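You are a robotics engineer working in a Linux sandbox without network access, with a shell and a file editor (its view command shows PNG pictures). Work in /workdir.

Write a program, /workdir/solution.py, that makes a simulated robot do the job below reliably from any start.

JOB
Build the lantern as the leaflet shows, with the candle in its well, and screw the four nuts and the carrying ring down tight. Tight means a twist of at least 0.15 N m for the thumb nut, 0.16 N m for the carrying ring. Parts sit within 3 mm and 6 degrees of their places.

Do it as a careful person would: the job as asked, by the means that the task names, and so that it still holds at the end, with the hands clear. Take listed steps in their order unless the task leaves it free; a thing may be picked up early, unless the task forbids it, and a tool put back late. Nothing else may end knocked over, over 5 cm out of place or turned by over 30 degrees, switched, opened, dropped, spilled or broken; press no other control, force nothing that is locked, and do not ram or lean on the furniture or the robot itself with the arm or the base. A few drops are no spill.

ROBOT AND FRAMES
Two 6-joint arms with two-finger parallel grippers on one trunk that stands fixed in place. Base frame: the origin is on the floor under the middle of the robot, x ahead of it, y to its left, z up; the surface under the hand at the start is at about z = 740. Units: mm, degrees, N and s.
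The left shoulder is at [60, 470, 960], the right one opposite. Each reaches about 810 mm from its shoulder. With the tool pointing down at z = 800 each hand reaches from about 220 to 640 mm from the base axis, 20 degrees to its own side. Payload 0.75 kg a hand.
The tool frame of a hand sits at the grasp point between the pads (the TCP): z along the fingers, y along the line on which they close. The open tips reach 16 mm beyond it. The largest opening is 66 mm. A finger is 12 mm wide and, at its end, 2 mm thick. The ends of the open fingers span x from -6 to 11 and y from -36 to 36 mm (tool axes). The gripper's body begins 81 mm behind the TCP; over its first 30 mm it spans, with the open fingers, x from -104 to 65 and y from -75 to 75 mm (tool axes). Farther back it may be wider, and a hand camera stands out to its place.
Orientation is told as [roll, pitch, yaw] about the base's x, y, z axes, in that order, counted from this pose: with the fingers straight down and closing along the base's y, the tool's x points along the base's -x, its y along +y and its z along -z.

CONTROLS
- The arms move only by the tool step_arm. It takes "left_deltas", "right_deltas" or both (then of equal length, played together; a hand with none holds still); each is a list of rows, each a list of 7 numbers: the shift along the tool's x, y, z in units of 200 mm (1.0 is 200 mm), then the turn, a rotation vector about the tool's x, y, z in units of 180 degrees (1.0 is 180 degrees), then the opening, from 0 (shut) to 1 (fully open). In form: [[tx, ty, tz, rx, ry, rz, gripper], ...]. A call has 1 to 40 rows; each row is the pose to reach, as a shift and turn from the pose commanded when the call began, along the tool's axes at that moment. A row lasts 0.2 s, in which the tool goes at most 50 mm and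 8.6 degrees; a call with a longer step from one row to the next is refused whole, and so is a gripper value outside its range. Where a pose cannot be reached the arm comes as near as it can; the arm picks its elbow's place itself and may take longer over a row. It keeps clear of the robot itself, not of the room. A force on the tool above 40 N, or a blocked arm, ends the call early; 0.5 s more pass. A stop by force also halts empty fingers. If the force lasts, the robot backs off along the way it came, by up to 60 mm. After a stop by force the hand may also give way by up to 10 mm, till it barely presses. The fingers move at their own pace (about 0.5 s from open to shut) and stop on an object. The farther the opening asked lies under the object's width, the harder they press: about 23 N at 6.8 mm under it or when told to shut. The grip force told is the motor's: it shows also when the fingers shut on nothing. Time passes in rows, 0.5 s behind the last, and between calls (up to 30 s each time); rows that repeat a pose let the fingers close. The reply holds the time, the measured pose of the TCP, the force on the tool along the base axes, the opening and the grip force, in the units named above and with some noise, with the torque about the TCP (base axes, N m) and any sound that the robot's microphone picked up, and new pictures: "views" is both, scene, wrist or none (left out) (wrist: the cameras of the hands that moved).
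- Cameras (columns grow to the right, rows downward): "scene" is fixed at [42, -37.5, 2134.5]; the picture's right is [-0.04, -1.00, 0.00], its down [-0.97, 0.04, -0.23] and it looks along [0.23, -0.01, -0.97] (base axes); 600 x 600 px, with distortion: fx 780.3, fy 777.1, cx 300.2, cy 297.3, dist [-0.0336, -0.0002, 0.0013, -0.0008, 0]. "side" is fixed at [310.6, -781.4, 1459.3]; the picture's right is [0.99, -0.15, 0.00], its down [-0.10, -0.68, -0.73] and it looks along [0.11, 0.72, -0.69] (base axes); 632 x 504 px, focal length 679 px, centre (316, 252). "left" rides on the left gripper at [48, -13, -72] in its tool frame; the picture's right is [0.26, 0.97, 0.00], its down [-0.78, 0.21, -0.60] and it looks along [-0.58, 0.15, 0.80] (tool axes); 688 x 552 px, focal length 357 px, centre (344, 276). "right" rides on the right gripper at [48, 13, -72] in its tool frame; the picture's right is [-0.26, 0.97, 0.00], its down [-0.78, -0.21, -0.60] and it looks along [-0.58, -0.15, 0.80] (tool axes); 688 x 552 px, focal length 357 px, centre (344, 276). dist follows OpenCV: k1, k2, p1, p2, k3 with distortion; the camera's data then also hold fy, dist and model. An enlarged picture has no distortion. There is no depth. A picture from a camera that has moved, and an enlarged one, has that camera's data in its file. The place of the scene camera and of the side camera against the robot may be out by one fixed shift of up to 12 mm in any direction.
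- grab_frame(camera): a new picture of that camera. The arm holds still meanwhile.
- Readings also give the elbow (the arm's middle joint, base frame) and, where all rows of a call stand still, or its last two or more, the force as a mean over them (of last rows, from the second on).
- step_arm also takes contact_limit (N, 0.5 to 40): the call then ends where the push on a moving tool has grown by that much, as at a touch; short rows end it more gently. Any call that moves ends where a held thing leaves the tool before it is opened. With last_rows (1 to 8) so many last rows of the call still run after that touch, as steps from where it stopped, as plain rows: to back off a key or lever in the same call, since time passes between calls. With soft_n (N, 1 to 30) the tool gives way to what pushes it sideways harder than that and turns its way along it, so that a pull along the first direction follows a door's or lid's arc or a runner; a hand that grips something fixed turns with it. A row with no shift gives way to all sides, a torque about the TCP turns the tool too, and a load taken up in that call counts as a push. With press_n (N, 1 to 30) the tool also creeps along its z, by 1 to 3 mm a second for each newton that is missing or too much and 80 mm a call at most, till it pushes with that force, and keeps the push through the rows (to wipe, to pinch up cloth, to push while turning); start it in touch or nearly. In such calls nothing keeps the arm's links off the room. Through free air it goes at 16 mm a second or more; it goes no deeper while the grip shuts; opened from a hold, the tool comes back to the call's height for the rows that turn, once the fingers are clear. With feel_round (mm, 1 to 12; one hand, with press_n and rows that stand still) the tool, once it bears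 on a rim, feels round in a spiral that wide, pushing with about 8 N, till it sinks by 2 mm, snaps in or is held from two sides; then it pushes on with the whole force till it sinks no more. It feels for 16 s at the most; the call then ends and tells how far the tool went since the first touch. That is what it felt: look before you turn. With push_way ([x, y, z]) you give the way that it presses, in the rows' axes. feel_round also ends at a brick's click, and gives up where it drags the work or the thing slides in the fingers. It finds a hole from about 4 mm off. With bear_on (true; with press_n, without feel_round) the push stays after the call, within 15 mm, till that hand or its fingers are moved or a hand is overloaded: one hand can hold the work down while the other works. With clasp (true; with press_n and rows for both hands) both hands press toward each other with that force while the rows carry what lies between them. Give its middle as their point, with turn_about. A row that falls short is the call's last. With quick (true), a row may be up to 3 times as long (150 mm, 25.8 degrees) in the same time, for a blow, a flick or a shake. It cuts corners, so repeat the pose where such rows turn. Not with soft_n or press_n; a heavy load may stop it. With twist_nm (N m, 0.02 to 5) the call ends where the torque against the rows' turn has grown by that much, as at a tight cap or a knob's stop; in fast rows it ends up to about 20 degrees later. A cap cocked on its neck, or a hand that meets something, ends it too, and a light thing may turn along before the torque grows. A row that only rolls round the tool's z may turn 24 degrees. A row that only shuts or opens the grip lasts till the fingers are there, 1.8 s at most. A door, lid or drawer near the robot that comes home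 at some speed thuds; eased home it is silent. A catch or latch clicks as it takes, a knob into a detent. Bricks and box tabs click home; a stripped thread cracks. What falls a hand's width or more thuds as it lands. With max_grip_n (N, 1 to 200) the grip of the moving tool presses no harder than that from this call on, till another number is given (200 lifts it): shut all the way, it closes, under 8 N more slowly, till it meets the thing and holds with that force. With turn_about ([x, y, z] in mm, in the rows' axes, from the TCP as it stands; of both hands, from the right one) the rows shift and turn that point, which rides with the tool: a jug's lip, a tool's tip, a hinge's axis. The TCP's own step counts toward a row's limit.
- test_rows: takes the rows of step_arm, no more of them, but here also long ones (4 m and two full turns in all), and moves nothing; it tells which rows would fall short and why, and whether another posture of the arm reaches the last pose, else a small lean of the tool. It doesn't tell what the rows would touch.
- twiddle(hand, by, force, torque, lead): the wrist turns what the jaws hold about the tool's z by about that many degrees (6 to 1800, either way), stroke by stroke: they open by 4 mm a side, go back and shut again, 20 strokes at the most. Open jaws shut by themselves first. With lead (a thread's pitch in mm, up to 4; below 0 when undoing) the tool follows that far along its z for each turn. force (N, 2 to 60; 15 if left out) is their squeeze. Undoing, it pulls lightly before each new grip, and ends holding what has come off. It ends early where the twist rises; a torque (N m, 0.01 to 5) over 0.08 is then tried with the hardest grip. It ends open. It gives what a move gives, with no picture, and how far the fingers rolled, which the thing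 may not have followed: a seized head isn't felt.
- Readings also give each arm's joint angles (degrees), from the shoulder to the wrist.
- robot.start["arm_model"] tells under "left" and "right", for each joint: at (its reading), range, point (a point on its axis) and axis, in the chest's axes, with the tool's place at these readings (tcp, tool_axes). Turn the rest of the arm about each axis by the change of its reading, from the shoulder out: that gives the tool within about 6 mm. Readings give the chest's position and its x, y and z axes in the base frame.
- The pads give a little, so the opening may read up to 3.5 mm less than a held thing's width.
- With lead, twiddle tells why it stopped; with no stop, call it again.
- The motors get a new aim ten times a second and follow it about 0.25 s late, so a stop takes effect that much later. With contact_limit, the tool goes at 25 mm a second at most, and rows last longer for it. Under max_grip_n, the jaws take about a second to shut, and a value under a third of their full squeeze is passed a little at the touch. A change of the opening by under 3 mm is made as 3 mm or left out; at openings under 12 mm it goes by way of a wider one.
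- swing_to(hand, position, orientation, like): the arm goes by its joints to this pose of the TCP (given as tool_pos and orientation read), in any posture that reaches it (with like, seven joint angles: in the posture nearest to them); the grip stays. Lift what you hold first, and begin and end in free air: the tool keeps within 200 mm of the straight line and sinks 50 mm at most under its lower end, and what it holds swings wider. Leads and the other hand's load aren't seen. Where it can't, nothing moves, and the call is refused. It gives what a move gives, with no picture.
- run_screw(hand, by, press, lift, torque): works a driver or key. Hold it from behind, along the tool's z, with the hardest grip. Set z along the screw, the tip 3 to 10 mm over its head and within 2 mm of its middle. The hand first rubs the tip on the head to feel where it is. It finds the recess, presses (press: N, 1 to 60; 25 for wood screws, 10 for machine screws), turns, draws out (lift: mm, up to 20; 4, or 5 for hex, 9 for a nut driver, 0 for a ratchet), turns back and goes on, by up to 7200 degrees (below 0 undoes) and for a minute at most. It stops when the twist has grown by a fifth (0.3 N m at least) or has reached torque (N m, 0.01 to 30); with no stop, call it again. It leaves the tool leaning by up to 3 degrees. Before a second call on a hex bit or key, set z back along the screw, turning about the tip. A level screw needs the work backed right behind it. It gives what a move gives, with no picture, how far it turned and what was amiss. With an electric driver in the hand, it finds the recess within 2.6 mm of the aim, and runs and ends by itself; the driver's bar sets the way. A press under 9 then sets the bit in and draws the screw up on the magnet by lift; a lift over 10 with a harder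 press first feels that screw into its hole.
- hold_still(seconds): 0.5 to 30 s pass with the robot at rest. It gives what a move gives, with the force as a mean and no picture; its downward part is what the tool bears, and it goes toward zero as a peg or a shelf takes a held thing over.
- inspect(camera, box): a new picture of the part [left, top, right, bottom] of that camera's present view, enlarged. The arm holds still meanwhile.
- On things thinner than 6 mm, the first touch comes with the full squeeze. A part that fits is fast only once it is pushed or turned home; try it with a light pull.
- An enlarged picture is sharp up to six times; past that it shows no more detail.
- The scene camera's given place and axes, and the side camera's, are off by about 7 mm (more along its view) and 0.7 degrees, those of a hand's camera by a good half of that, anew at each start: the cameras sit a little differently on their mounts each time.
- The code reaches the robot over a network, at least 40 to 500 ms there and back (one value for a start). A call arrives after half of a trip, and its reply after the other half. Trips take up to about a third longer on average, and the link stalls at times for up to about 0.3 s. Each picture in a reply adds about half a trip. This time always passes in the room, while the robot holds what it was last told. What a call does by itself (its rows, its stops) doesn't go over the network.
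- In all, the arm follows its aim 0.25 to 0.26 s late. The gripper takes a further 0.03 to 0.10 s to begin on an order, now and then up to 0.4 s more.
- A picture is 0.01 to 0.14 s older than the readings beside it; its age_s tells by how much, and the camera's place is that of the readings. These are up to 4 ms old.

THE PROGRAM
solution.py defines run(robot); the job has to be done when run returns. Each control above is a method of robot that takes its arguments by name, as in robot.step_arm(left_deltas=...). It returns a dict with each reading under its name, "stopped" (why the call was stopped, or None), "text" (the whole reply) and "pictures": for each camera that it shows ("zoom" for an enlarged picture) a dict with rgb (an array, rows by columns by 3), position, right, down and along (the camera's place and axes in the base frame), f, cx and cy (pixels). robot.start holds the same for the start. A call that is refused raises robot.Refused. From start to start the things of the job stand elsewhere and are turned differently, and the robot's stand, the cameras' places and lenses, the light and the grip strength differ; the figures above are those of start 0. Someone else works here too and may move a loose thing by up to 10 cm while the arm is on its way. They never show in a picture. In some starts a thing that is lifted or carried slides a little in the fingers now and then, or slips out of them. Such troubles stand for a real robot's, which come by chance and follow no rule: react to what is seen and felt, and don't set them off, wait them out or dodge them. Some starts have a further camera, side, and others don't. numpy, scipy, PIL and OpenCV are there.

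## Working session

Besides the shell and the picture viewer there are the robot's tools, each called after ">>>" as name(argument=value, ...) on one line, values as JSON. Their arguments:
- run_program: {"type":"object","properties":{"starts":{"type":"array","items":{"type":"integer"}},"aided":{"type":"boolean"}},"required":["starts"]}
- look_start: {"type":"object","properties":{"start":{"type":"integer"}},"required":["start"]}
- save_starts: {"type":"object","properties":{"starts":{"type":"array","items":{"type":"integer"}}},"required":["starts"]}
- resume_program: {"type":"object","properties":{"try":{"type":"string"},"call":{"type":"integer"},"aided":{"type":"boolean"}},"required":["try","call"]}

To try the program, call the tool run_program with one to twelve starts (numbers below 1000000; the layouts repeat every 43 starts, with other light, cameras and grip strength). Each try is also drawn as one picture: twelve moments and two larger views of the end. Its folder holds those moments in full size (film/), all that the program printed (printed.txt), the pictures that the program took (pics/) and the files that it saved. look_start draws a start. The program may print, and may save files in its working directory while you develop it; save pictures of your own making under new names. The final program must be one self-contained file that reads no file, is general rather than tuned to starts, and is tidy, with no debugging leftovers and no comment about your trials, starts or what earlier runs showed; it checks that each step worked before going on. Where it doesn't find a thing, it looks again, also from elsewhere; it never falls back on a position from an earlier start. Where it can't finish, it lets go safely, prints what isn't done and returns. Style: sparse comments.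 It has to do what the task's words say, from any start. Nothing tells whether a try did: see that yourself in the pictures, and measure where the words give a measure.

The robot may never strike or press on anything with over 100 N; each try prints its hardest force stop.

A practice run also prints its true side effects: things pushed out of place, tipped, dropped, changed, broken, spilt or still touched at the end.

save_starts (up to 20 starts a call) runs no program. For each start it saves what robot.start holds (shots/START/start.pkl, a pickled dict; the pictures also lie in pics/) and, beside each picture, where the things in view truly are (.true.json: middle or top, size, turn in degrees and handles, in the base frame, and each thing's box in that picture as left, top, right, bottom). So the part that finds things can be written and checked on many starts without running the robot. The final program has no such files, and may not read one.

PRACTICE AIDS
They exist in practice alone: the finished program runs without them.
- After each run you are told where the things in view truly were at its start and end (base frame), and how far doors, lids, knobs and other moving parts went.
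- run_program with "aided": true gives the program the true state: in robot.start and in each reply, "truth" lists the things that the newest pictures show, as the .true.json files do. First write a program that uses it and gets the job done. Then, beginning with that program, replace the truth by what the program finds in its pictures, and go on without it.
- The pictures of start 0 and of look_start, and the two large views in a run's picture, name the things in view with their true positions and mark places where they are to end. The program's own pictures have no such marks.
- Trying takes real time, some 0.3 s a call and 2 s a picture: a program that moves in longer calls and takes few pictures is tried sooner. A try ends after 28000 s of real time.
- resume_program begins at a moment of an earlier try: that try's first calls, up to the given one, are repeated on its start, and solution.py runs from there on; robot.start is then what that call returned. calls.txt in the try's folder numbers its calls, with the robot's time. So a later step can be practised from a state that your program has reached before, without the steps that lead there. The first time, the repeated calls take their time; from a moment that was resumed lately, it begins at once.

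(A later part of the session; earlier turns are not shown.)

```bash
cd /workdir/dev/src; cat 70_hands.py 60_plan.py
```

```text
# ---------------------------------------------------------------- seeing and handling

BIG = ("base", "rack", "board", "roof")
SMALL = ("candle", "cowl", "nut", "ring")


class Moved(Trouble):
    """A part is not where it was planned to be taken."""


class Hands:
    """Looking, travelling, taking and letting go."""

    def __init__(self, robot):
        self.robot, self.world = robot, World()
        self.arms = [Arm(robot, self.world, hand) for hand in SIDE]
        self.base = self.world.one("base")
        self.cameras = {name: Frame(self.world, View(picture).told, None, (7, 7, 12, 0.7, 0.7, 0.7))
                        for name, picture in robot.start["pictures"].items() if name not in SIDE}
        self.front, self.area, self.places = 170.0, AREA, None

    def sight(self, name):
        def enlarge(box):
            return View(self.robot.inspect(camera=name, box=box)["pictures"]["zoom"])
        return Sight(self.world, View(self.robot.grab_frame(camera=name)["pictures"][name]), self.cameras[name], enlarge)

    def look(self, arm, *wanted, wary=True):
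        """Corrects the estimate by a picture of the hand's camera. Returns the bodies that were seen."""
        world, view, camera, seen = self.world, arm.picture(), arm.camera, []
        marks = [b for b in world.bodies if b.kind in BIG and b.parent is None]
        apart = [b for b in wanted if b not in marks]
        if max(np.sqrt(np.diag(b.doubt_in(camera))[:3]).max() for b in marks[:2]) > 6:
            world.measure(view, camera, [b for mark in marks for b in mark.load()], noise=ROUGH_NOISE, least=0.45)
        for body in sorted(marks, key=lambda b: b in wanted):
            group = [b for b in body.load() if b.kind != "pane" and not any(map(b.under, apart))]
            if world.measure(view, camera, group if body is self.base else [body], wary=wary and body in wanted).good:
                seen.append(body)
        for body in apart:
            edge_on = body.kind == "pane" and abs(unit(camera.p - body.middle) @ body.T[:3, 1]) < 0.3
            group = [b for b in body.load() if b is body or b not in apart]
            if world.measure(view, camera, group, 0.5, wary and body is apart[-1],
                             noise=EDGE_ON_NOISE if edge_on else FIT_NOISE).good:
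                seen.append(body)
        return seen

    def eyes(self, arm, body):
        """This hand and one that stands by, the one that sees the body better first."""
        eyes = [arm] + [other for other in self.arms if other is not arm and not other.parked]
        return eyes[::-1] if body.kind == "pane" else eyes

    def sees(self, arm, body):
        seen = False
        for eye in self.eyes(arm, body):
            seen |= body in self.look(eye, body, wary=not seen)
        return seen

    def stand_by(self, arm, point, facing=None):
        """Brings the free hand to where it sees a point from the side, clear of the working arm."""
        other = next(other for other in self.arms if other is not arm)
        self.park(other)
        relief, lens = Relief(self.world, walls=arm.skin()), other.camera.local
        ray, options = lens[:3, :3] @ unit((0, -0.25, 1)), []
        for toward in range(0, 360, 12):
            for tilt in (22, 32, 42):
                R = rot(toward * Z) @ rot(-tilt * Y) @ TOOL_DOWN
                askew = 0 if facing is None else 1 - abs(R @ ray @ facing)
                options += [(12 * askew ** 2 + far / 60, pose(point - R @ (lens[:3, 3] + far * ray), R))
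                            for far in (230, 270, 310, 360) if askew < 0.6]
        costs, poses = map(np.array, zip(*options))
        costs = costs + 0.5 * other.strain(poses)
        for q in other.solve(poses[np.argsort(costs)[:np.isfinite(costs).sum()]]):
            if relief.room(other.skin(q), 40) > 25:
                path = other.curve(route(other, q, Relief(self.world), 1050))
                if all(relief.room(other.skin(at), 30) > 10 for at in path):
                    return other.play(path + path[-1:])

    def park(self, *arms):
        arms = [arm for arm in arms if not arm.parked]
        if arms:
            relief = Relief(self.world) if self.world.bodies else None
            play({arm: arm.curve(route(arm, PARKED, relief, 1050) if relief else [raised(arm, arm.T, 1060), PARKED])
                  for arm in arms})

    def travel(self, arm, T, alone=True):
        if alone:
            self.park(*(other for other in self.arms if other is not arm))
        floor = 1050 if arm.q[0] < -30 else 0
        path = arm.curve(route(arm, arm.solve(T), Relief(self.world), floor))
        if arm.play(path + path[-1:]):
            raise Trouble("the arm was stopped on its way")

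    def vantage(self, arm, point, distance=290, roll=0, lowest=1000):
        """A pose from which the hand's camera shows a point above the fingers."""
        toward = np.degrees(np.arctan2(*(point - shoulder(arm.hand))[1::-1]))
        ray = arm.camera.local[:3, :3] @ unit((0, -0.3, 1))
        poses = []
        for yaw in range(-150, 151, 30):
            for tilt in range(-15, 50, 15):
                R = rot(tilt * np.cross(-Z, heading(toward))) @ rot((0, 0, toward + yaw)) @ TOOL_DOWN
                poses += [(abs(yaw - roll) / 25 + abs(far - distance) / 40,
                           pose(point - R @ (arm.camera.local[:3, 3] + far * ray), R))
                          for far in range(distance - 40, distance + 200, 40)]
        costs, poses = map(np.array, zip(*poses))
        costs = costs + arm.strain(poses) + np.where(poses[:, 2, 3] < lowest, np.inf, 0)
        return poses[costs.argmin()] if np.isfinite(costs.min()) else None

    def nearest_arm(self, point):
        return min(self.arms, key=lambda arm: norm(point - shoulder(arm.hand)))

    def best_arm(self, point):
        return min(self.arms, key=lambda arm: arm.strain(upright(arm, point)))

    def calibrate(self, arm):
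        """Learns how the arm's readings are out, from views of the parts with the wrist in several postures."""
        marks = [b for b in self.world.bodies if b.kind in BIG]
        point = (self.base.p + min(marks, key=lambda b: norm(b.p - shoulder(arm.hand))).p) / 2
        for roll in (-90, 0, 90):
            self.travel(arm, self.vantage(arm, point, 330, roll))
            arm.sight_fingers(arm.picture())
            self.look(arm)

    def discover(self, sight, bodies, any_way=False):
        """Looks for the lost ones of some bodies in a picture: in seats that they were near, on the table, in other seats."""
        world, given_up = self.world, set()
        for body in bodies:
            if not body.found and body.kind not in given_up:
                last, ways = body.T, ways_to_rest(body.kind)[:None if any_way or body.tumbled else 1]
                seats = [s for s in world.slots.get(body.kind, []) + world.seats.get(body.kind, [])
                         if self.places is not None and s.empty]
                near = [s for s in seats if norm(s.T[:3, 3] - body.p) < 30 or min(s.T[2, 3], body.p[2]) > TABLE + 130]
                if not (sight.finds_in(body, near) or sight.discover(body, ways, self.area)
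                        or sight.finds_in(body, [s for s in seats if s not in near])):
                    body.local = last
                    given_up.add(body.kind)
        return all(body.found for body in bodies)

    def search(self, bodies):
        """Looks for lost things with the fixed cameras, and then with the hands from many places."""
        if all(body.found for body in bodies):
            return
        self.park(*self.arms)
        if any(self.discover(self.sight(name), bodies) for name in self.cameras):
            return
        points = grid((240, -520), (660, 460), 190).reshape(-1, 3)
        lost = next(body for body in bodies if not body.found)
        points = sorted(points, key=lambda point: norm(point - lost.p))
        for roll in (0, 120):
            for point in sorted(points[:6], key=lambda p: p[1]) + sorted(points[6:], key=lambda p: p[1]):
                arm = self.nearest_arm(point)
                T = self.vantage(arm, point, roll=roll)
                if T is not None:
                    self.travel(arm, T)
                    if self.base.found:
                        self.look(arm)
                    if self.discover(Sight(self.world, arm.picture(), arm.camera), bodies, any_way=roll > 0):
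                        return
        raise Trouble(f"the {next(body.kind for body in bodies if not body.found)} was not found")

    def map_table(self):
        """The places between the parts, and in front of them, where something may be set down."""
        P = np.vstack([apply(b.T, b.shape.points) for b in self.world.bodies if b.kind != "leaflet"])[:, :2]
        self.area = np.maximum(P.min(0) - 130, AREA[0]), np.minimum(P.max(0) + 130, AREA[1])
        P = np.vstack([P, P * (0, 1)])
        planes = ConvexHull(P).equations
        places = grid((max(self.front + 35, 225), AREA[0][1]), AREA[1], 12).reshape(-1, 3)
        self.places = places[(places[:, :2] @ planes[:, :2].T + planes[:, 2]).max(1) < -20]

    def read_grooves(self, post, view, camera, bonus, noise=FIT_NOISE):
        """Turns a post's estimate to where its grooves fit best."""
        others = [post.local @ flat(0, 0, 0, yaw) for yaw in (90, 180, 270)]
        if self.world.prefer(view, camera, post, others, bonus, noise):
            post.put(post.local, post.parent, (1, 1, 0.3, 0.2, 0.2, 1.5))

    def set_down(self, arm, body, target):
        """Stands a held body on the table."""
        self.travel(arm, shifted(target, 25 * Z) @ inv(body.local))
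        self.check_hold(arm, body)
        body.slacken(2)
        self.look(arm, body)
        T = target @ inv(body.local)
        arm.move(shifted(T, 3 * Z), step=10)
        arm.sway(T, PAD, (1, 2), (0, 0), rows=2, lead_in=arm.line(T, 2))
        self.let_go(arm, body, arm.width + 14)
        body.rest(level(body.T, ways_to_rest(body.kind)), 3, 4)
        self.confirm(arm, body)

    def approach(self, arm, body, T, alone=True):
        """Brings a hand to T, over a body, and makes sure that the body is still there."""
        before = body.T
        self.travel(arm, T, alone)
        body.nudge(1.5, 1.5)
        self.confirm(arm, body)
        if body.kind == "post":
            self.read_grooves(body, arm.view, arm.camera, 3)
        if norm(body.p - before[:3, 3]) > 12 or norm(rotvec(inv(before) @ body.T)) > 12:
            raise Moved(f"the {body.kind} has moved")

    def reach_for(self, move, body):
        goal = body.T @ move.taken
        move.arm.opening = move.opening
        self.approach(move.arm, body, shifted(goal, standoff(body, body.T, goal) * Z))

    def confirm(self, arm, body):
        """Makes sure that a body is at or near its estimate."""
        if not self.sees(arm, body):
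            body.forget()
            found = self.discover(Sight(self.world, arm.view, arm.camera), [body])
            raise (Moved if found else Trouble)(f"the {body.kind} is not where it was")
        body.tumbled = False

    def close_on(self, move, body):
        arm, goal = move.arm, body.T @ move.taken
        arm.move(shifted(goal, 4 * Z), step=18)
        arm.move(goal, step=3)
        arm.settle(goal, PAD, 1.5, 2)
        arm.shut(move.width)
        if not arm.gripping:
            body.nudge(5, 5)
            raise Trouble(f"the {body.kind} was not grasped")
        body.pinch, body.tumbled = move.held, True
        body.square(arm.tool)

    def lift(self, arm, body):
        arm.move(shifted(arm.T, (34 if body.kind in ("pane", "post") else 22) * Z), step=15)
        self.check_hold(arm, body)

    @staticmethod
    def check_hold(arm, body):
        if not arm.gripping:
            raise Trouble(f"the {body.kind} is not in the fingers")

    def let_go(self, arm, body, opening):
        """Eases off, opens and draws the hand up."""
        arm.play([arm.q], free=False)
        body.attach(None)
        arm.grip(min(opening, MAX_GAP))
        arm.move(shifted(arm.T, standoff(body, body.T, arm.T) * Z), step=15)


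# ---------------------------------------------------------------- planning

FINGER_SKIN = {side: solid.skin(5) for side, solid in FINGERS.items()}
PALM_SKIN = np.vstack([solid.skin(14) for solid in PALM + [LENS]])
LANTERN = np.vstack([Solid(box((-72, -72, 0), (72, 72, 158))).skin(4), Solid(prism(28, 150, 210)).skin(4)])


def hand_points(gap):
    return np.vstack([P + side * gap / 2 * Y for side, P in FINGER_SKIN.items()] + [PALM_SKIN])


class Relief:
    """The heights of all that stands on the table, widened by a margin."""
    CELL, ORIGIN, SIZE = 2.0, np.array([-300, -1100]), (700, 1100)

    def __init__(self, world, but=(), site=None, walls=np.zeros((0, 3))):
        P = [apply(b.T, b.shape.skin) for b in world.bodies if b not in but and b.parent not in world.tools]
        P = np.vstack(P + [walls + 1000 * Z] + ([] if site is None else [apply(site, LANTERN)]))
        self.plain, self.widened, self.known = np.full(self.SIZE, TABLE, np.float32), {}, {}
        (x0, x1), (y0, y1) = self.cells(PLATFORM.points[[0, -1]])
        self.plain[x0:x1, y0:y1] = PLATFORM.points[-1, 2] + 28
        np.maximum.at(self.plain, self.cells(P), P[:, 2])

    def cells(self, P):
        at = np.clip((P[..., :2] - self.ORIGIN) / self.CELL, 0, np.array(self.SIZE) - 1).astype(int)
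        return at[..., 0], at[..., 1]

    def height(self, P, margin):
        if margin not in self.widened:
            size = 2 * int(round(margin / self.CELL)) + 1
            self.widened[margin] = cv2.dilate(self.plain, cv2.getStructuringElement(cv2.MORPH_ELLIPSE, (size, size)))
        return self.widened[margin][self.cells(P)]

    def room(self, P, margin):
        return (P[..., 2] - self.height(P, margin)).min(-1)

    def crowding(self, T, gap, least=4):
        """How tight it is for a hand at T; infinite with less than the least margin."""
        key = (gap, least, *np.rint(T[:3] * (100, 100, 100, 2)).ravel())
            P = apply(T, hand_points(gap))
            P[-len(PALM_SKIN):, 2] -= 4
            steps = ((least, np.inf), (8, 2.7), (16, 0.7))
            self.known[key] = next((cost for margin, cost in steps if self.room(P, margin) < 0.2), 0)


class Grasps:
    """Ways to hold a part: the tool's pose in its frame to take it, and once the pads have squared it."""

    def __init__(self, width, yaws, tilts, spots, skews=(0,), clearance=9, deeper=0):
        self.width, self.opening = width, min(width + 2 * clearance, MAX_GAP)
        taken, held, costs = [], [], []
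        for spot, cost in spots:
            spot = spot if np.ndim(spot) == 2 else pose(spot)
            for yaw in yaws:
                for tilt in tilts:
                    for skew_by in skews:
                        G = pose(R=rot(tilt * Y) @ TOOL_DOWN) @ pose(deeper * Z - PAD)
                        taken.append(spot @ flat(0, 0, 0, yaw + skew_by) @ G)
                        held.append(spot @ flat(0, 0, 0, yaw) @ G)
                        costs.append(cost + abs(skew_by))
        self.taken, self.held, self.costs = map(np.array, (taken, held, costs))


def both_ways(*tilts):
    return [0] + [sign * t for t in tilts for sign in (1, -1)]


def hoop_spots():
    """Where the hoop of a lying ring can be pinched."""
    rest = ways_to_rest("ring")[0][0]
    for angle in range(-100, 101, 25):
        out = rot(angle * Y) @ Z
        x, y, z = apply(rest, 28.7 * Z + 15 * out)
        across = rest[:3, :3] @ out
        for height in (3.6, 5.2, 7):
            yield inv(rest) @ flat(x, y, height, np.degrees(np.arctan2(-across[0], across[1]))), 3 + abs(height - z + 1) / 2


ROUND, SQUARE = range(0, 360, 15), range(0, 360, 90)
STEEP, FLAT = both_ways(12, 22, 31, 39, 46), both_ways(45, 55, 65, 78, 90, 106)[1:]
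GRASPS = {
    "post": Grasps(22, SQUARE, STEEP, [((0, 0, 62), 0), ((0, 0, 78), 0.5), ((0, 0, 95), 1.5), ((0, 0, 106), 3)]),
    "pane": Grasps(3, (0, 180), STEEP + [55, -55], [((0, 0, 76), 0), ((0, 0, 84), 0.5), ((0, 0, 92), 2), ((0, 0, 102), 4)]
                   + [((x, 0, z), z / 12) for x in (-22, 22) for z in (84, 102)], (0, 8, -8, 15, -15), 11),
    "candle": Grasps(44, ROUND, STEEP, [((0, 0, 42), 0), ((0, 0, 51), 0.7)], clearance=8),
    "roof": Grasps(34, SQUARE, STEEP, [((0, 0, 27), 0), ((0, 0, 33), 1)]),
    "cowl": Grasps(54, ROUND, STEEP, [((0, 0, 3.6), 0), ((0, 0, 5.2), 0.3), ((0, 0, 7.5), 1.5)]),
    "nut": Grasps(20.5, ROUND, STEEP, [((0, 0, 7), 0), ((0, 0, 9), 1)]),
    "ring": Grasps(24, (0, 180), STEEP, [((0, 0, 5), 0), ((0, 0, 7), 0.5)]),
    "base": Grasps(5.5, ROUND, STEEP, [((0, 0, 128), 0)], clearance=11),
}
ROLLED = [side + roll for side in (90, 270) for roll in both_ways(11, 22, 33)]
LYING_GRASPS = {
    "post": [Grasps(22, (90, 270), FLAT, [((0, 0, 75), 0), ((0, 0, 100), 1)], deeper=3)],
    "candle": [Grasps(44, ROUND, FLAT, [((0, 0, 40), 0)], clearance=8, deeper=8)],
    "nut": [Grasps(20.5, ROUND, FLAT + both_ways(120, 135, 148)[1:], [((0, 0, 7.5), 0), ((0, 0, 5), 1)], deeper=1)],
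    "ring": [Grasps(24, ROLLED, FLAT + [122, -122, 138, -138], [((0, 0, 6), 0)], clearance=12, deeper=4.5),
             Grasps(6, (0, 180), STEEP, hoop_spots(), clearance=6.5)],
}


class Move:
    """One way to take a part to a pose."""

    def __init__(self, cost, arm, grasps, k, target):
        self.cost, self.arm, self.target = cost, arm, target
        self.taken, self.held, self.width, self.opening = grasps.taken[k], grasps.held[k], grasps.width, grasps.opening


def grasps_for(body, T):
    return [GRASPS[body.kind]] if lean_of(T) < 30 else LYING_GRASPS.get(body.kind, [])


def standoff(body, T, tool):
    """How far above its grasp the hand is clear of a body at T."""
    return max(30.0, apply(T, body.shape.points)[:, 2].max() + 14 - apply(tool, TIP * Z)[..., 2])


def upright(arm, points):
    """Poses of a hand that points straight down, with its pads at the points and its wrist not rolled."""
    out = unit((points - shoulder(arm.hand)) * (1, 1, 0))
    T = np.zeros(out.shape[:-1] + (4, 4))
    T[..., :3, 0], T[..., :3, 1], T[..., :3, 2], T[..., :3, 3], T[..., 3, 3] = -out, np.cross(Z, out), -Z, points + PAD[2] * Z, 1
    return T


def move_costs(arm, grasps, T, targets, rise, watched):
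    """How awkward each grasp is for each target. A watched move is better with the camera looking down."""
    picks = T @ grasps.taken
    costs = grasps.costs + arm.strain(picks) + 0.3 * arm.strain(shifted(picks, 50 * Z)) + 8 * abs(picks[:, 2, 1])
    ks = np.flatnonzero(np.isfinite(costs) & (abs(picks[:, 2, 1]) < 0.2) & (lean_of(picks) > 120))
    puts = targets[None] @ grasps.held[ks, None]
    table = np.full((len(picks), len(targets)), np.inf)
    table[ks] = (costs[ks, None] + 0.5 * (arm.strain(puts) + arm.strain(shifted(puts, rise * Z)))
                 + abs(arm.solve(puts)[..., 5] - arm.solve(picks[ks])[:, None, 5]) / 150
                 + watched * (np.maximum(-puts[..., 2, 0] - 0.15, 0) / 0.13) ** 2)
    return table


def release(relief, body, T, fresh):
    """The cost of letting a part go with the hand at T, and how far above T that is best done.
    A pane that comes fresh to its grooves can slide down the last bit by itself."""
    gap, least = GRASPS[body.kind].width + 8, 8 if body.kind == "candle" else 4
    heights = (20, 10, 0) if fresh and body.kind == "pane" else (0,)
    return min(((relief.crowding(shifted(T, h * Z), gap, least) + h / 10, h) for h in heights), key=lambda pair: pair[0])


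def plan_move(arms, body, T, targets, rise, before, after, watched=False, margin=4):
    """The best way to take a body from T to one of the targets, arriving from rise mm above it."""
    best, limit = None, 45
    for grasps in grasps_for(body, T)[:1 if watched else 2]:
        costs = np.array([move_costs(arm, grasps, T, np.array(targets), rise, watched) + 0.5 * (arm.q[0] < -30)
                          for arm in arms])
        for a, k, j in zip(*np.unravel_index(np.argsort(costs, axis=None), costs.shape)):
            if costs[a, k, j] >= limit:
                break
            cost = costs[a, k, j] + before.crowding(T @ grasps.taken[k], grasps.opening, margin)
            if cost < limit:
                cost += release(after, body, targets[j] @ grasps.held[k], norm((T - targets[j])[:2, 3]) > 15)[0]
            if cost < limit:
                best, limit = Move(cost, arms[a], grasps, k, targets[j]), cost
    return best


def least_costs(arms, body, targets, rise):
    """For each target, how awkward the best watched move of a body is, whatever stands about."""
    return np.min([np.full(len(targets), 25)] + [move_costs(arm, grasps, body.T, np.array(targets), rise, True).min(0)
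                                                 for arm in arms for grasps in grasps_for(body, body.T)[:1]], 0)


def plan_carry(arms, base, site, relief):
    """How both hands can take the base by two opposite rods: the poses it goes through and each hand's grasp."""
    grasps, outline, best = GRASPS["base"], base.shape.solids[0].skin(8), (np.inf, None, None)
    hand = hand_points(grasps.opening)[::4]
    for turn in wrap(yaw_of(site) - yaw_of(base.T), 90) + np.array([0, 90, -90]):
        for late in (0, 0.8, 0.4):
            ts = np.linspace(0, 1, 16)
            way = np.array([flat(*base.p + t * (site[:3, 3] - base.p), yaw_of(base.T) + turn * np.clip((t - late) / (1 - late), 0, 1))
                            for t in ts])
            lift = 16 + max(relief.height(apply(T, outline), 8).max() for T in way) - TABLE
            for a, b in CORNERS:
                cost, holds = abs(turn) / 30 + late + (lift / 20) ** 2, []
                for arm, rod in zip(arms, (flat(50 * a, 50 * b, 0), flat(-50 * a, -50 * b, 0))):
                    G = rod @ grasps.held
                    apart = ((hand @ G[:, :3, :3].transpose(0, 2, 1) + G[:, None, :3, 3]) @ unit(rod[:3, 3])).min(1)
                    costs = sum(arm.strain(shifted(T @ G, lift * Z)) for T in way[::5]) / 2 + np.maximum(45 - apart, 0) / 5
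                    costs[apart < 25] = np.inf
                    k = next((k for k in np.argsort(costs)[:20]
                              if all(np.isfinite(relief.crowding(T @ G[k], grasps.opening)) for T in way[::15])), None)
                    cost += np.inf if k is None else costs[k]
                    holds.append(G[k])
                if cost < best[0]:
                    best = cost, [way[0], *shifted(way, lift * Z), way[-1]], holds
    return best


def raised(arm, T, z):
    """Joint angles for T lifted to z, drawn in toward the shoulder where that is out of reach."""
    T = shifted(T, max(z - T[2, 3], 0) * Z)
    w = apply(T, -HAND * Z) - shoulder(arm.hand)
    spare = np.sqrt(max(597 ** 2 - w[2] ** 2, 1)) - norm(w[:2])
    return np.clip(arm.solve(shifted(T, min(spare, 0) * unit(w * (1, 1, 0)))), LOWEST, HIGHEST)


def route(arm, q, relief, floor=0):
    """The corners of a way to the joint angles q that clears the table's things."""
    load = [apply(b.local, b.shape.hull) for b in arm.world.bodies if b.parent is arm.tool]
    P = np.vstack([hand_points(max(arm.gap, arm.opening))[::3]] + load)

    def room(q):
        return relief.room(apply(arm.pose_at(q), P), 16)

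    start, end = arm.T, arm.pose_at(q)
    best = None
    for z in range(int(max(min(start[2, 3], end[2, 3]), floor)), 1240, 25):
        tops = [raised(arm, T, z) if T[2, 3] < z else at for T, at in ((start, arm.q), (end, q))]
        count = int(max(norm(start[:3, 3] - end[:3, 3]) / 18, abs(tops[0] - tops[1]).max() / 7)) + 2
        least = min(room(at) for at in np.linspace(*tops, count))
        if best is None or least > best[0]:
            best = least, z
        if least > (12 if count < 5 else 24):
            break
    up, down = ([raised(arm, T, z) for z in np.arange(best[1], T[2, 3] + 5, -45)] for T in (start, end))
    return up[::-1] + down + [q]
```

```bash
cd /workdir/dev/src; cat 10_geom.py 20_shapes.py
```

```text
from functools import cache

import cv2
import numpy as np
from scipy.optimize import linear_sum_assignment
from scipy.spatial import ConvexHull
from scipy.spatial.transform import Rotation

X, Y, Z = np.eye(3)
SIDE = {"left": -1, "right": 1}
TOOL_DOWN = np.diag([-1.0, 1.0, -1.0])
CORNERS = [(1, 1), (-1, 1), (-1, -1), (1, -1)]
UPPER, FORE, HAND = float(np.hypot(60, 300)), 300.0, 199.75
MAX_GAP, TIP, TABLE = 66.0, 17.3, 740.0
PAD = np.array([2.0, 0, TIP - 2])
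rng = np.random.default_rng(0)


class Trouble(Exception):
    """A step did not work out."""


# ---------------------------------------------------------------- geometry

def norm(v):
    return np.linalg.norm(v, axis=-1)


def unit(v):
    v = np.asarray(v, float)
    return v / (norm(v)[..., None] + 1e-12)


def rot(v):
    return cv2.Rodrigues(np.radians(np.asarray(v, float)))[0]


def rotvec(R):
    return np.degrees(Rotation.from_matrix(R[:3, :3]).as_rotvec())


def pose(p=(0, 0, 0), R=None):
    T = np.eye(4)
    T[:3, 3] = p
    if R is not None:
        T[:3, :3] = R
    return T


def flat(x, y, z, yaw=0.0):
    return pose((x, y, z), rot((0, 0, yaw)))


def inv(T):
    return pose(-T[:3, :3].T @ T[:3, 3], T[:3, :3].T)


def apply(T, P):
    return np.asarray(P, float) @ T[:3, :3].T + T[:3, 3]


def shifted(T, d):
    return pose(d) @ T


def turned(T, turn, about):
    return pose(about) @ pose(R=rot(turn)) @ pose(-np.asarray(about)) @ T


def twist(x):
    return pose(x[:3], rot(x[3:]))


def untwist(T):
    return np.r_[T[:3, 3], rotvec(T)]


def yaw_of(T):
    return np.degrees(np.arctan2(T[1, 0] - T[0, 1], T[0, 0] + T[1, 1]))


def lean_of(T):
    return np.degrees(np.arccos(np.clip(T[..., 2, 2], -1, 1)))


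def wrap(a, period=360):
    return (a + period / 2) % period - period / 2


def heading(deg):
    return np.array([np.cos(np.radians(deg)), np.sin(np.radians(deg)), 0.0])


def skew(v):
    return np.array([[0, -v[2], v[1]], [v[2], 0, -v[0]], [-v[1], v[0], 0]])


def adjoint(T):
    A = np.zeros((6, 6))
    A[:3, :3] = A[3:, 3:] = T[:3, :3]
    A[:3, 3:] = np.radians(skew(T[:3, 3]) @ T[:3, :3])
    return A


def shoulder(hand):
    return np.array([60.0, -470.0 * SIDE[hand], 960.0])


def chain(hand, q):
    """The tool's pose, and each joint's axis and a point on it."""
    s, start = SIDE[hand], shoulder(hand)
    R1 = rot((0, 0, s * q[0]))
    R2 = R1 @ rot((0, q[1], 0))
    R3 = R2 @ rot((0, q[2], 0))
    R4 = R3 @ rot((0, 0, s * q[3]))
    R5 = R4 @ rot((0, q[4], 0))
    elbow = start + R2 @ (60, 0, 300)
    wrist = elbow + FORE * R3[:, 2]
    axes = np.array([s * Z, R1[:, 1], R1[:, 1], s * R3[:, 2], R4[:, 1], s * R5[:, 2]])
    points = np.array([start, start, elbow, wrist, wrist, wrist])
    return pose(wrist + HAND * R5[:, 2], R5 @ rot((0, 0, s * q[5]))), axes, points


def forward(hand, q):
    return chain(hand, q)[0]


def inverse(hand, T, near=None):
    """Joint angles for one pose or many, with the elbow up; near chooses between the two wrist postures."""
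    s = SIDE[hand]
    w = T[..., :3, 3] - HAND * T[..., :3, 2] - shoulder(hand)
    turn = np.arctan2(w[..., 1], w[..., 0])
    bend = np.arccos(np.clip((norm(w) ** 2 - UPPER ** 2 - FORE ** 2) / (2 * UPPER * FORE), -1, 1))
    lift = np.arctan2(norm(w[..., :2]), w[..., 2]) - np.arctan2(FORE * np.sin(bend), UPPER + FORE * np.cos(bend))
    across = np.stack([-np.sin(turn), np.cos(turn), 0 * turn], -1)
    along = np.stack([np.cos(turn) * np.sin(lift + bend), np.sin(turn) * np.sin(lift + bend), np.cos(lift + bend)], -1)
    M = np.stack([np.cross(across, along), across, along], -2) @ T[..., :3, :3]
    crook = np.arctan2(60, 300)
    q = np.degrees(np.stack([s * turn, lift - crook, bend + crook, s * np.arctan2(M[..., 1, 2], M[..., 0, 2]),
                             np.arccos(np.clip(M[..., 2, 2], -1, 1)), s * np.arctan2(M[..., 2, 1], -M[..., 2, 0])], -1))
    if near is not None:
        other = np.r_[q[:3], wrap(q[3] + 180), -q[4], wrap(q[5] + 180)]
        if abs(wrap(other - near)).sum() < abs(wrap(q - near)).sum():
            return other
    return q


# ---------------------------------------------------------------- shapes

def box(lo, hi):
    return np.array([(x, y, z) for x in (lo[0], hi[0]) for y in (lo[1], hi[1]) for z in (lo[2], hi[2])], float)


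def prism(radius, z0, z1, at=(0, 0), top=None, sides=10):
    ring = np.array([heading(a) for a in np.arange(sides) * 360 / sides])
    return np.vstack([ring * radius + (*at, z0), ring * (top or radius) + (*at, z1)])


def square(half, at=(0, 0), depth=None):
    return [(at[0] + a * half, at[1] + b * (depth or half)) for a, b in ((-1, -1), (1, -1), (1, 1), (-1, 1))]


class Solid:
    """A convex hull."""

    def __init__(self, points):
        self.points = np.asarray(points, float)
        planes = np.unique(ConvexHull(self.points).equations.round(6), axis=0)
        self.normals, self.offsets = planes[:, :3], -planes[:, 3]
        self.middle = (self.points.min(0) + self.points.max(0)) / 2
        self.radius = norm(self.points - self.middle).max()

    def hides(self, P, eye, grow=-0.15):
        ray = unit(eye - P)
        rate, room = ray @ self.normals.T, self.offsets + grow - P @ self.normals.T
        t = room / np.where(abs(rate) < 1e-9, 1e-9, rate)
        enter = np.maximum(np.where(rate <= -1e-9, t, -1e9).max(1), 0.8)
        return enter < np.minimum(np.where(rate > -1e-9, t, 1e9).min(1), norm(eye - P))

    def distance(self, P):
        return (P @ self.normals.T - self.offsets).max(-1)

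    @cache
    def skin(self, step):
        """Points on the surface, about step apart."""
        found = [self.points]
        for corners in self.points[ConvexHull(self.points).simplices]:
            n = int(norm(corners - corners[[1, 2, 0]]).max() * 1.3 / step) + 1
            a, b = np.tril_indices(n + 1)
            found.append(np.stack([n - a, a - b, b], 1) @ corners / n)
        P = np.vstack(found)
        first = np.unique(np.round(P / step) @ (1, 1e3, 1e6), return_index=True)[1]
        return P[np.union1d(first, range(len(self.points)))]


class Shape:
    """A part as its creases, the outlines of its round pieces, and convex solids."""

    def __init__(self):
        self.creases, self.rounds, self.solids = [], [], []
        self.groups, self.clear = 0, False

    def line(self, a, b, face, other=None, step=4.0):
        a, b = np.array(a, float), np.array(b, float)
        n = max(2, round(norm(b - a) / step))
        for t in (np.arange(n) + 0.5) / n:
            self.creases.append([*a + (b - a) * t, *unit(b - a), *face, *(face if other is None else other), self.groups])
        self.groups += 1

    def loop(self, corners, z, face=Z, outer=True, step=4.0):
        for a, b in zip(corners, corners[1:] + corners[:1]):
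            out = unit((b[1] - a[1], a[0] - b[0], 0))
            self.line((*a, z), (*b, z), out if face is None else face, out if outer else None, step)

    def circle(self, at, radius, n, face=Z, outer=True):
        for k in range(n):
            out = heading(k * 360 / n)
            first = out if face is None else face
            self.creases.append([*at + radius * out, *np.cross(Z, out), *first, *(out if outer else first),
                                 self.groups + 4 * k // n])
        self.groups += 4

    def cylinder(self, at, radius, z0, z1, n):
        self.rounds += [[*at, z, *Z, radius, self.groups] for z in np.linspace(z0, z1, n)]
        self.groups += 2

    def hoop(self, middle, radius, tube, n):
        outs = [np.array([h[0], 0, h[1]]) for h in map(heading, np.arange(n) * 360 / n)]
        for k, out in enumerate(outs):
            self.rounds.append([*middle + radius * out, *np.cross(Y, out), tube, self.groups + 2 * (4 * k // n)])
        self.groups += 8
        for a, b in zip(outs[::4], outs[4::4] + outs[:1]):
            self.solid([middle + c * (radius + r) + y * Y for c in (a, b) for r in (-2, 2) for y in (-2, 2)])

    def block(self, lo, hi, step=4.0, foot=True):
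        corners = [(lo[0], lo[1]), (hi[0], lo[1]), (hi[0], hi[1]), (lo[0], hi[1])]
        self.loop(corners, hi[2], step=step)
        if foot:
            self.loop(corners, lo[2], face=-Z, step=2 * step)
        self.solid(box(lo, hi))

    def solid(self, points):
        self.solids.append(Solid(points))

    def done(self):
        self.creases = np.array(self.creases).reshape(-1, 13)
        self.rounds = np.array(self.rounds).reshape(-1, 8)
        self.points = np.vstack([s.points for s in self.solids])
        self.middle = (self.points.min(0) + self.points.max(0)) / 2
        self.skin, self.hull = (np.vstack([s.skin(step) for s in self.solids]) for step in (3, 16))
        return self

    def outline(self, eye):
        """Edge points, their directions and their edge numbers, as seen from eye."""
        c = self.creases
        ray = unit(eye - c[:, :3])
        c = c[np.maximum((ray * c[:, 6:9]).sum(1), (ray * c[:, 9:12]).sum(1)) > (0.0 if self.clear else 0.08)]
        P, G, group = [c[:, :3]], [c[:, 3:6]], [c[:, 12]]
        r = self.rounds
        ray = eye - r[:, :3]
        ray -= (ray * r[:, 3:6]).sum(1, keepdims=True) * r[:, 3:6]
        cos = r[:, 6:7] / (norm(ray)[:, None] + 1e-9)
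        ok = cos[:, 0] < 0.8
        r, ray, cos = r[ok], unit(ray[ok]), cos[ok]
        for k, side in enumerate((1, -1)):
            P.append(r[:, :3] + r[:, 6:7] * (cos * ray + side * np.sqrt(1 - cos ** 2) * np.cross(r[:, 3:6], ray)))
            G.append(r[:, 3:6])
            group.append(r[:, 7] + k)
        P, G, group = np.vstack(P), np.vstack(G), np.concatenate(group).astype(int)
        ok = norm(np.cross(unit(eye - P), G)) > (0.04 if self.clear else 0.12)
        return P[ok], G[ok], group[ok]


def base_shape():
    s = Shape()
    s.block((-72, -72, 0), (72, 72, 24))
    s.circle(24 * Z, 23.4, 24, outer=False)
    for a, b in CORNERS:
        at = (50 * a, 50 * b)
        s.loop(square(11.7, at), 24, outer=False, step=5)
        s.cylinder(at, 2.75, 45, 140, 16)
        s.cylinder(at, 2.9, 149, 153, 3)
        s.solid(prism(2.7, 24, 157, at, sides=6))
    return s.done()


def post_shape():
    s = Shape()
    w, g, k = 10.87, 2.05, 6.2
    s.loop([(-w, -w), (w, -w), (w, -g), (k, -g), (k, g), (w, g), (w, w), (g, w), (g, k), (-g, k), (-g, w), (-w, w)],
           120, step=2.5)
    s.circle(120 * Z, 3.45, 12, outer=False)
    s.loop(square(w), 0, face=-Z, step=3)
    for a, b in CORNERS:
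        s.line((a * w, b * w, 0), (a * w, b * w, 120), a * X, b * Y, step=6)
    for a in (-g, g):
        s.line((w, a, 0), (w, a, 120), X, step=10)
        s.line((a, w, 0), (a, w, 120), Y, step=10)
    s.solid(box((-w, -w, 0), (w, w, 120)))
    return s.done()


def board_shape():
    s = Shape()
    s.block((-59.8, -59.8, 0), (59.8, 59.8, 10))
    for a, b in CORNERS:
        s.solid(prism(2.5, 10, 36, (35 * a, 35 * b), sides=4))
    return s.done()


def rack_shape():
    s = Shape()
    s.block((-99.8, -57.9, 0), (99.8, 57.9, 20))
    return s.done()


def roof_shape():
    s = Shape()
    s.block((-68, -68, 0), (68, 68, 8))
    for a, b in CORNERS:
        s.circle(np.array([50 * a, 50 * b, 8.0]), 3.85, 12, outer=False)
    s.block((-16.9, -16.9, 8), (16.9, 16.9, 43.9), step=3, foot=False)
    s.solid(np.vstack([box((-34, -34, 7), (34, 34, 8)), box((-16, -16, 8), (16, 16, 17))]))
    s.cylinder((0, 0), 3.05, 48, 65, 6)
    s.solid(prism(3, 44, 68, sides=6))
    return s.done()


def pane_shape():
    s = Shape()
    s.clear = True
    rim = [(43.5, 2), (43.5, 85), (43.5, 111.6), (41.5, 113.6), (20, 113.6)]
    rim = [(41.5, 0)] + rim + [(-x, z) for x, z in rim[::-1]] + [(-41.5, 0)]
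    for face in (Y, -Y):
        def bar(x0, z0, x1, z1):
            s.line((x0, 1.55 * face[1], z0), (x1, 1.55 * face[1], z1), face, step=6)
        for up in (1, -1):
            bar(-31, 56.8 + up * 50.8, 31, 56.8 + up * 50.8)
            for a in (1, -1):
                bar(a * 2.45, 56.8, a * 37.4, 56.8 + up * 50.8)
                bar(0, 56.8 + up * 3.55, a * 32.5, 56.8 + up * 50.8)
        for (x0, z0), (x1, z1) in zip(rim, rim[1:] + rim[:1]):
            out = unit((z1 - z0, 0, x0 - x1))
            s.line((x0, 1.5 * face[1], z0), (x1, 1.5 * face[1], z1), unit(30 * face + out), out, 3 if z0 + z1 > 180 else 5)
    for a in (1, -1):
        s.line((a * 43.5, -1.2, 111.6), (a * 43.5, 1.2, 111.6), unit((a, 0, 1)), step=0.4)
        s.line((a * 41.5, -1.2, 113.6), (a * 41.5, 1.2, 113.6), Z, step=0.6)
    s.solid(box((-43.5, -1.5, 0), (43.5, 1.5, 113.6)))
    return s.done()


def nut_shape():
    s = Shape()
    s.circle(13 * Z, 10.1, 24)
    s.circle(3 * Z, 10.2, 24, face=-Z)
    s.circle(13 * Z, 3.4, 16, outer=False)
    s.cylinder((0, 0), 10.3, 5, 11, 3)
    s.solid(np.vstack([prism(10.1, 3, 13), prism(7, 0, 3)]))
    return s.done()


def cowl_shape():
    s = Shape()
    s.circle(9 * Z, 27, 36)
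    s.circle(0 * Z, 27, 36, face=-Z)
    s.circle(16 * Z, 3.75, 12, outer=False)
    s.solid(np.vstack([prism(26.8, 0, 9), prism(5, 9, 16)]))
    return s.done()


def candle_shape():
    s = Shape()
    s.circle(61.5 * Z, 21.8, 32)
    s.circle(62 * Z, 18, 24, outer=False)
    s.circle(0 * Z, 22, 32, face=-Z)
    s.cylinder((0, 0), 22, 6, 56, 10)
    s.solid(prism(21.6, 0, 61.8))
    s.solid(prism(3, 60, 76, sides=4))
    return s.done()


def ring_shape():
    s = Shape()
    s.circle(10.8 * Z, 11.9, 28)
    s.circle(0 * Z, 11.9, 28, face=-Z)
    s.circle(0 * Z, 3.35, 8, face=-Z, outer=False)
    s.cylinder((0, 0), 11.9, 2, 9, 4)
    s.solid(np.vstack([prism(11.8, 0, 10.8), prism(3, 11, 13.5)]))
    s.hoop(28.7 * Z, 15, 2.9, 40)
    return s.done()


def leaflet_shape():
    s = Shape()
    up, face = np.array([151.5, 0, 262.4]), np.array([-0.866, 0, 0.5])
    corners = [214 * Y, -214 * Y, up - 214 * Y, up + 214 * Y]
    for a, b in zip(corners, corners[1:] + corners[:1]):
        s.line(a, b, face, step=12)
    s.solid([c - depth * face for c in corners for depth in (0, 3)])
    return s.done()


def fingertips_shape(gap):
    s = Shape()
    for side in (1, -1):
        for edge in (((9.6, 0.1, 17.3), (-2.3, -0.1, 17.0)), ((-2.3, -0.1, 17.0), (-17.0, 3.9, -25)),
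                     ((7.4, 2.3, 17.3), (13.1, 13.4, -10))):
            s.line(*((np.array(edge) + gap / 2 * Y) * (1, side, 1)), unit((1, 0, -1)), step=2)
    s.solid(box((-1, -1, 0), (1, 1, 1)))
    s.clear = True
    return s.done()


def finger_solid(side):
    levels = ((TIP, -2.5, 9.8, 0, 2.3), (-38, -22, 24, 3, 24), (-52, -27, 27, 4, 26), (-81, -19, 19, 5, 26))
    return Solid([(x, side * y, z) for z, x0, x1, y0, y1 in levels for x in (x0, x1) for y in (y0, y1)])


SHAPES = {"base": base_shape(), "post": post_shape(), "board": board_shape(), "rack": rack_shape(),
          "roof": roof_shape(), "pane": pane_shape(), "nut": nut_shape(), "cowl": cowl_shape(),
          "candle": candle_shape(), "ring": ring_shape(), "leaflet": leaflet_shape()}
FINGERS = {side: finger_solid(side) for side in (1, -1)}
PALM = [Solid(box((-20, -76, -106), (30, 76, -81))), Solid(box((-119, -22, -140), (25, 22, -94))),
        Solid(box((-32, -32, -225), (32, 32, -100)))]
LENS = Solid(box((20, -26, -96), (65, 26, -74)))
LIMB = Solid(box((-30, -30, -20), (30, 30, 320)))
PLATFORM = Solid(box((-400, -640, 700), (168, 640, 836)))
```

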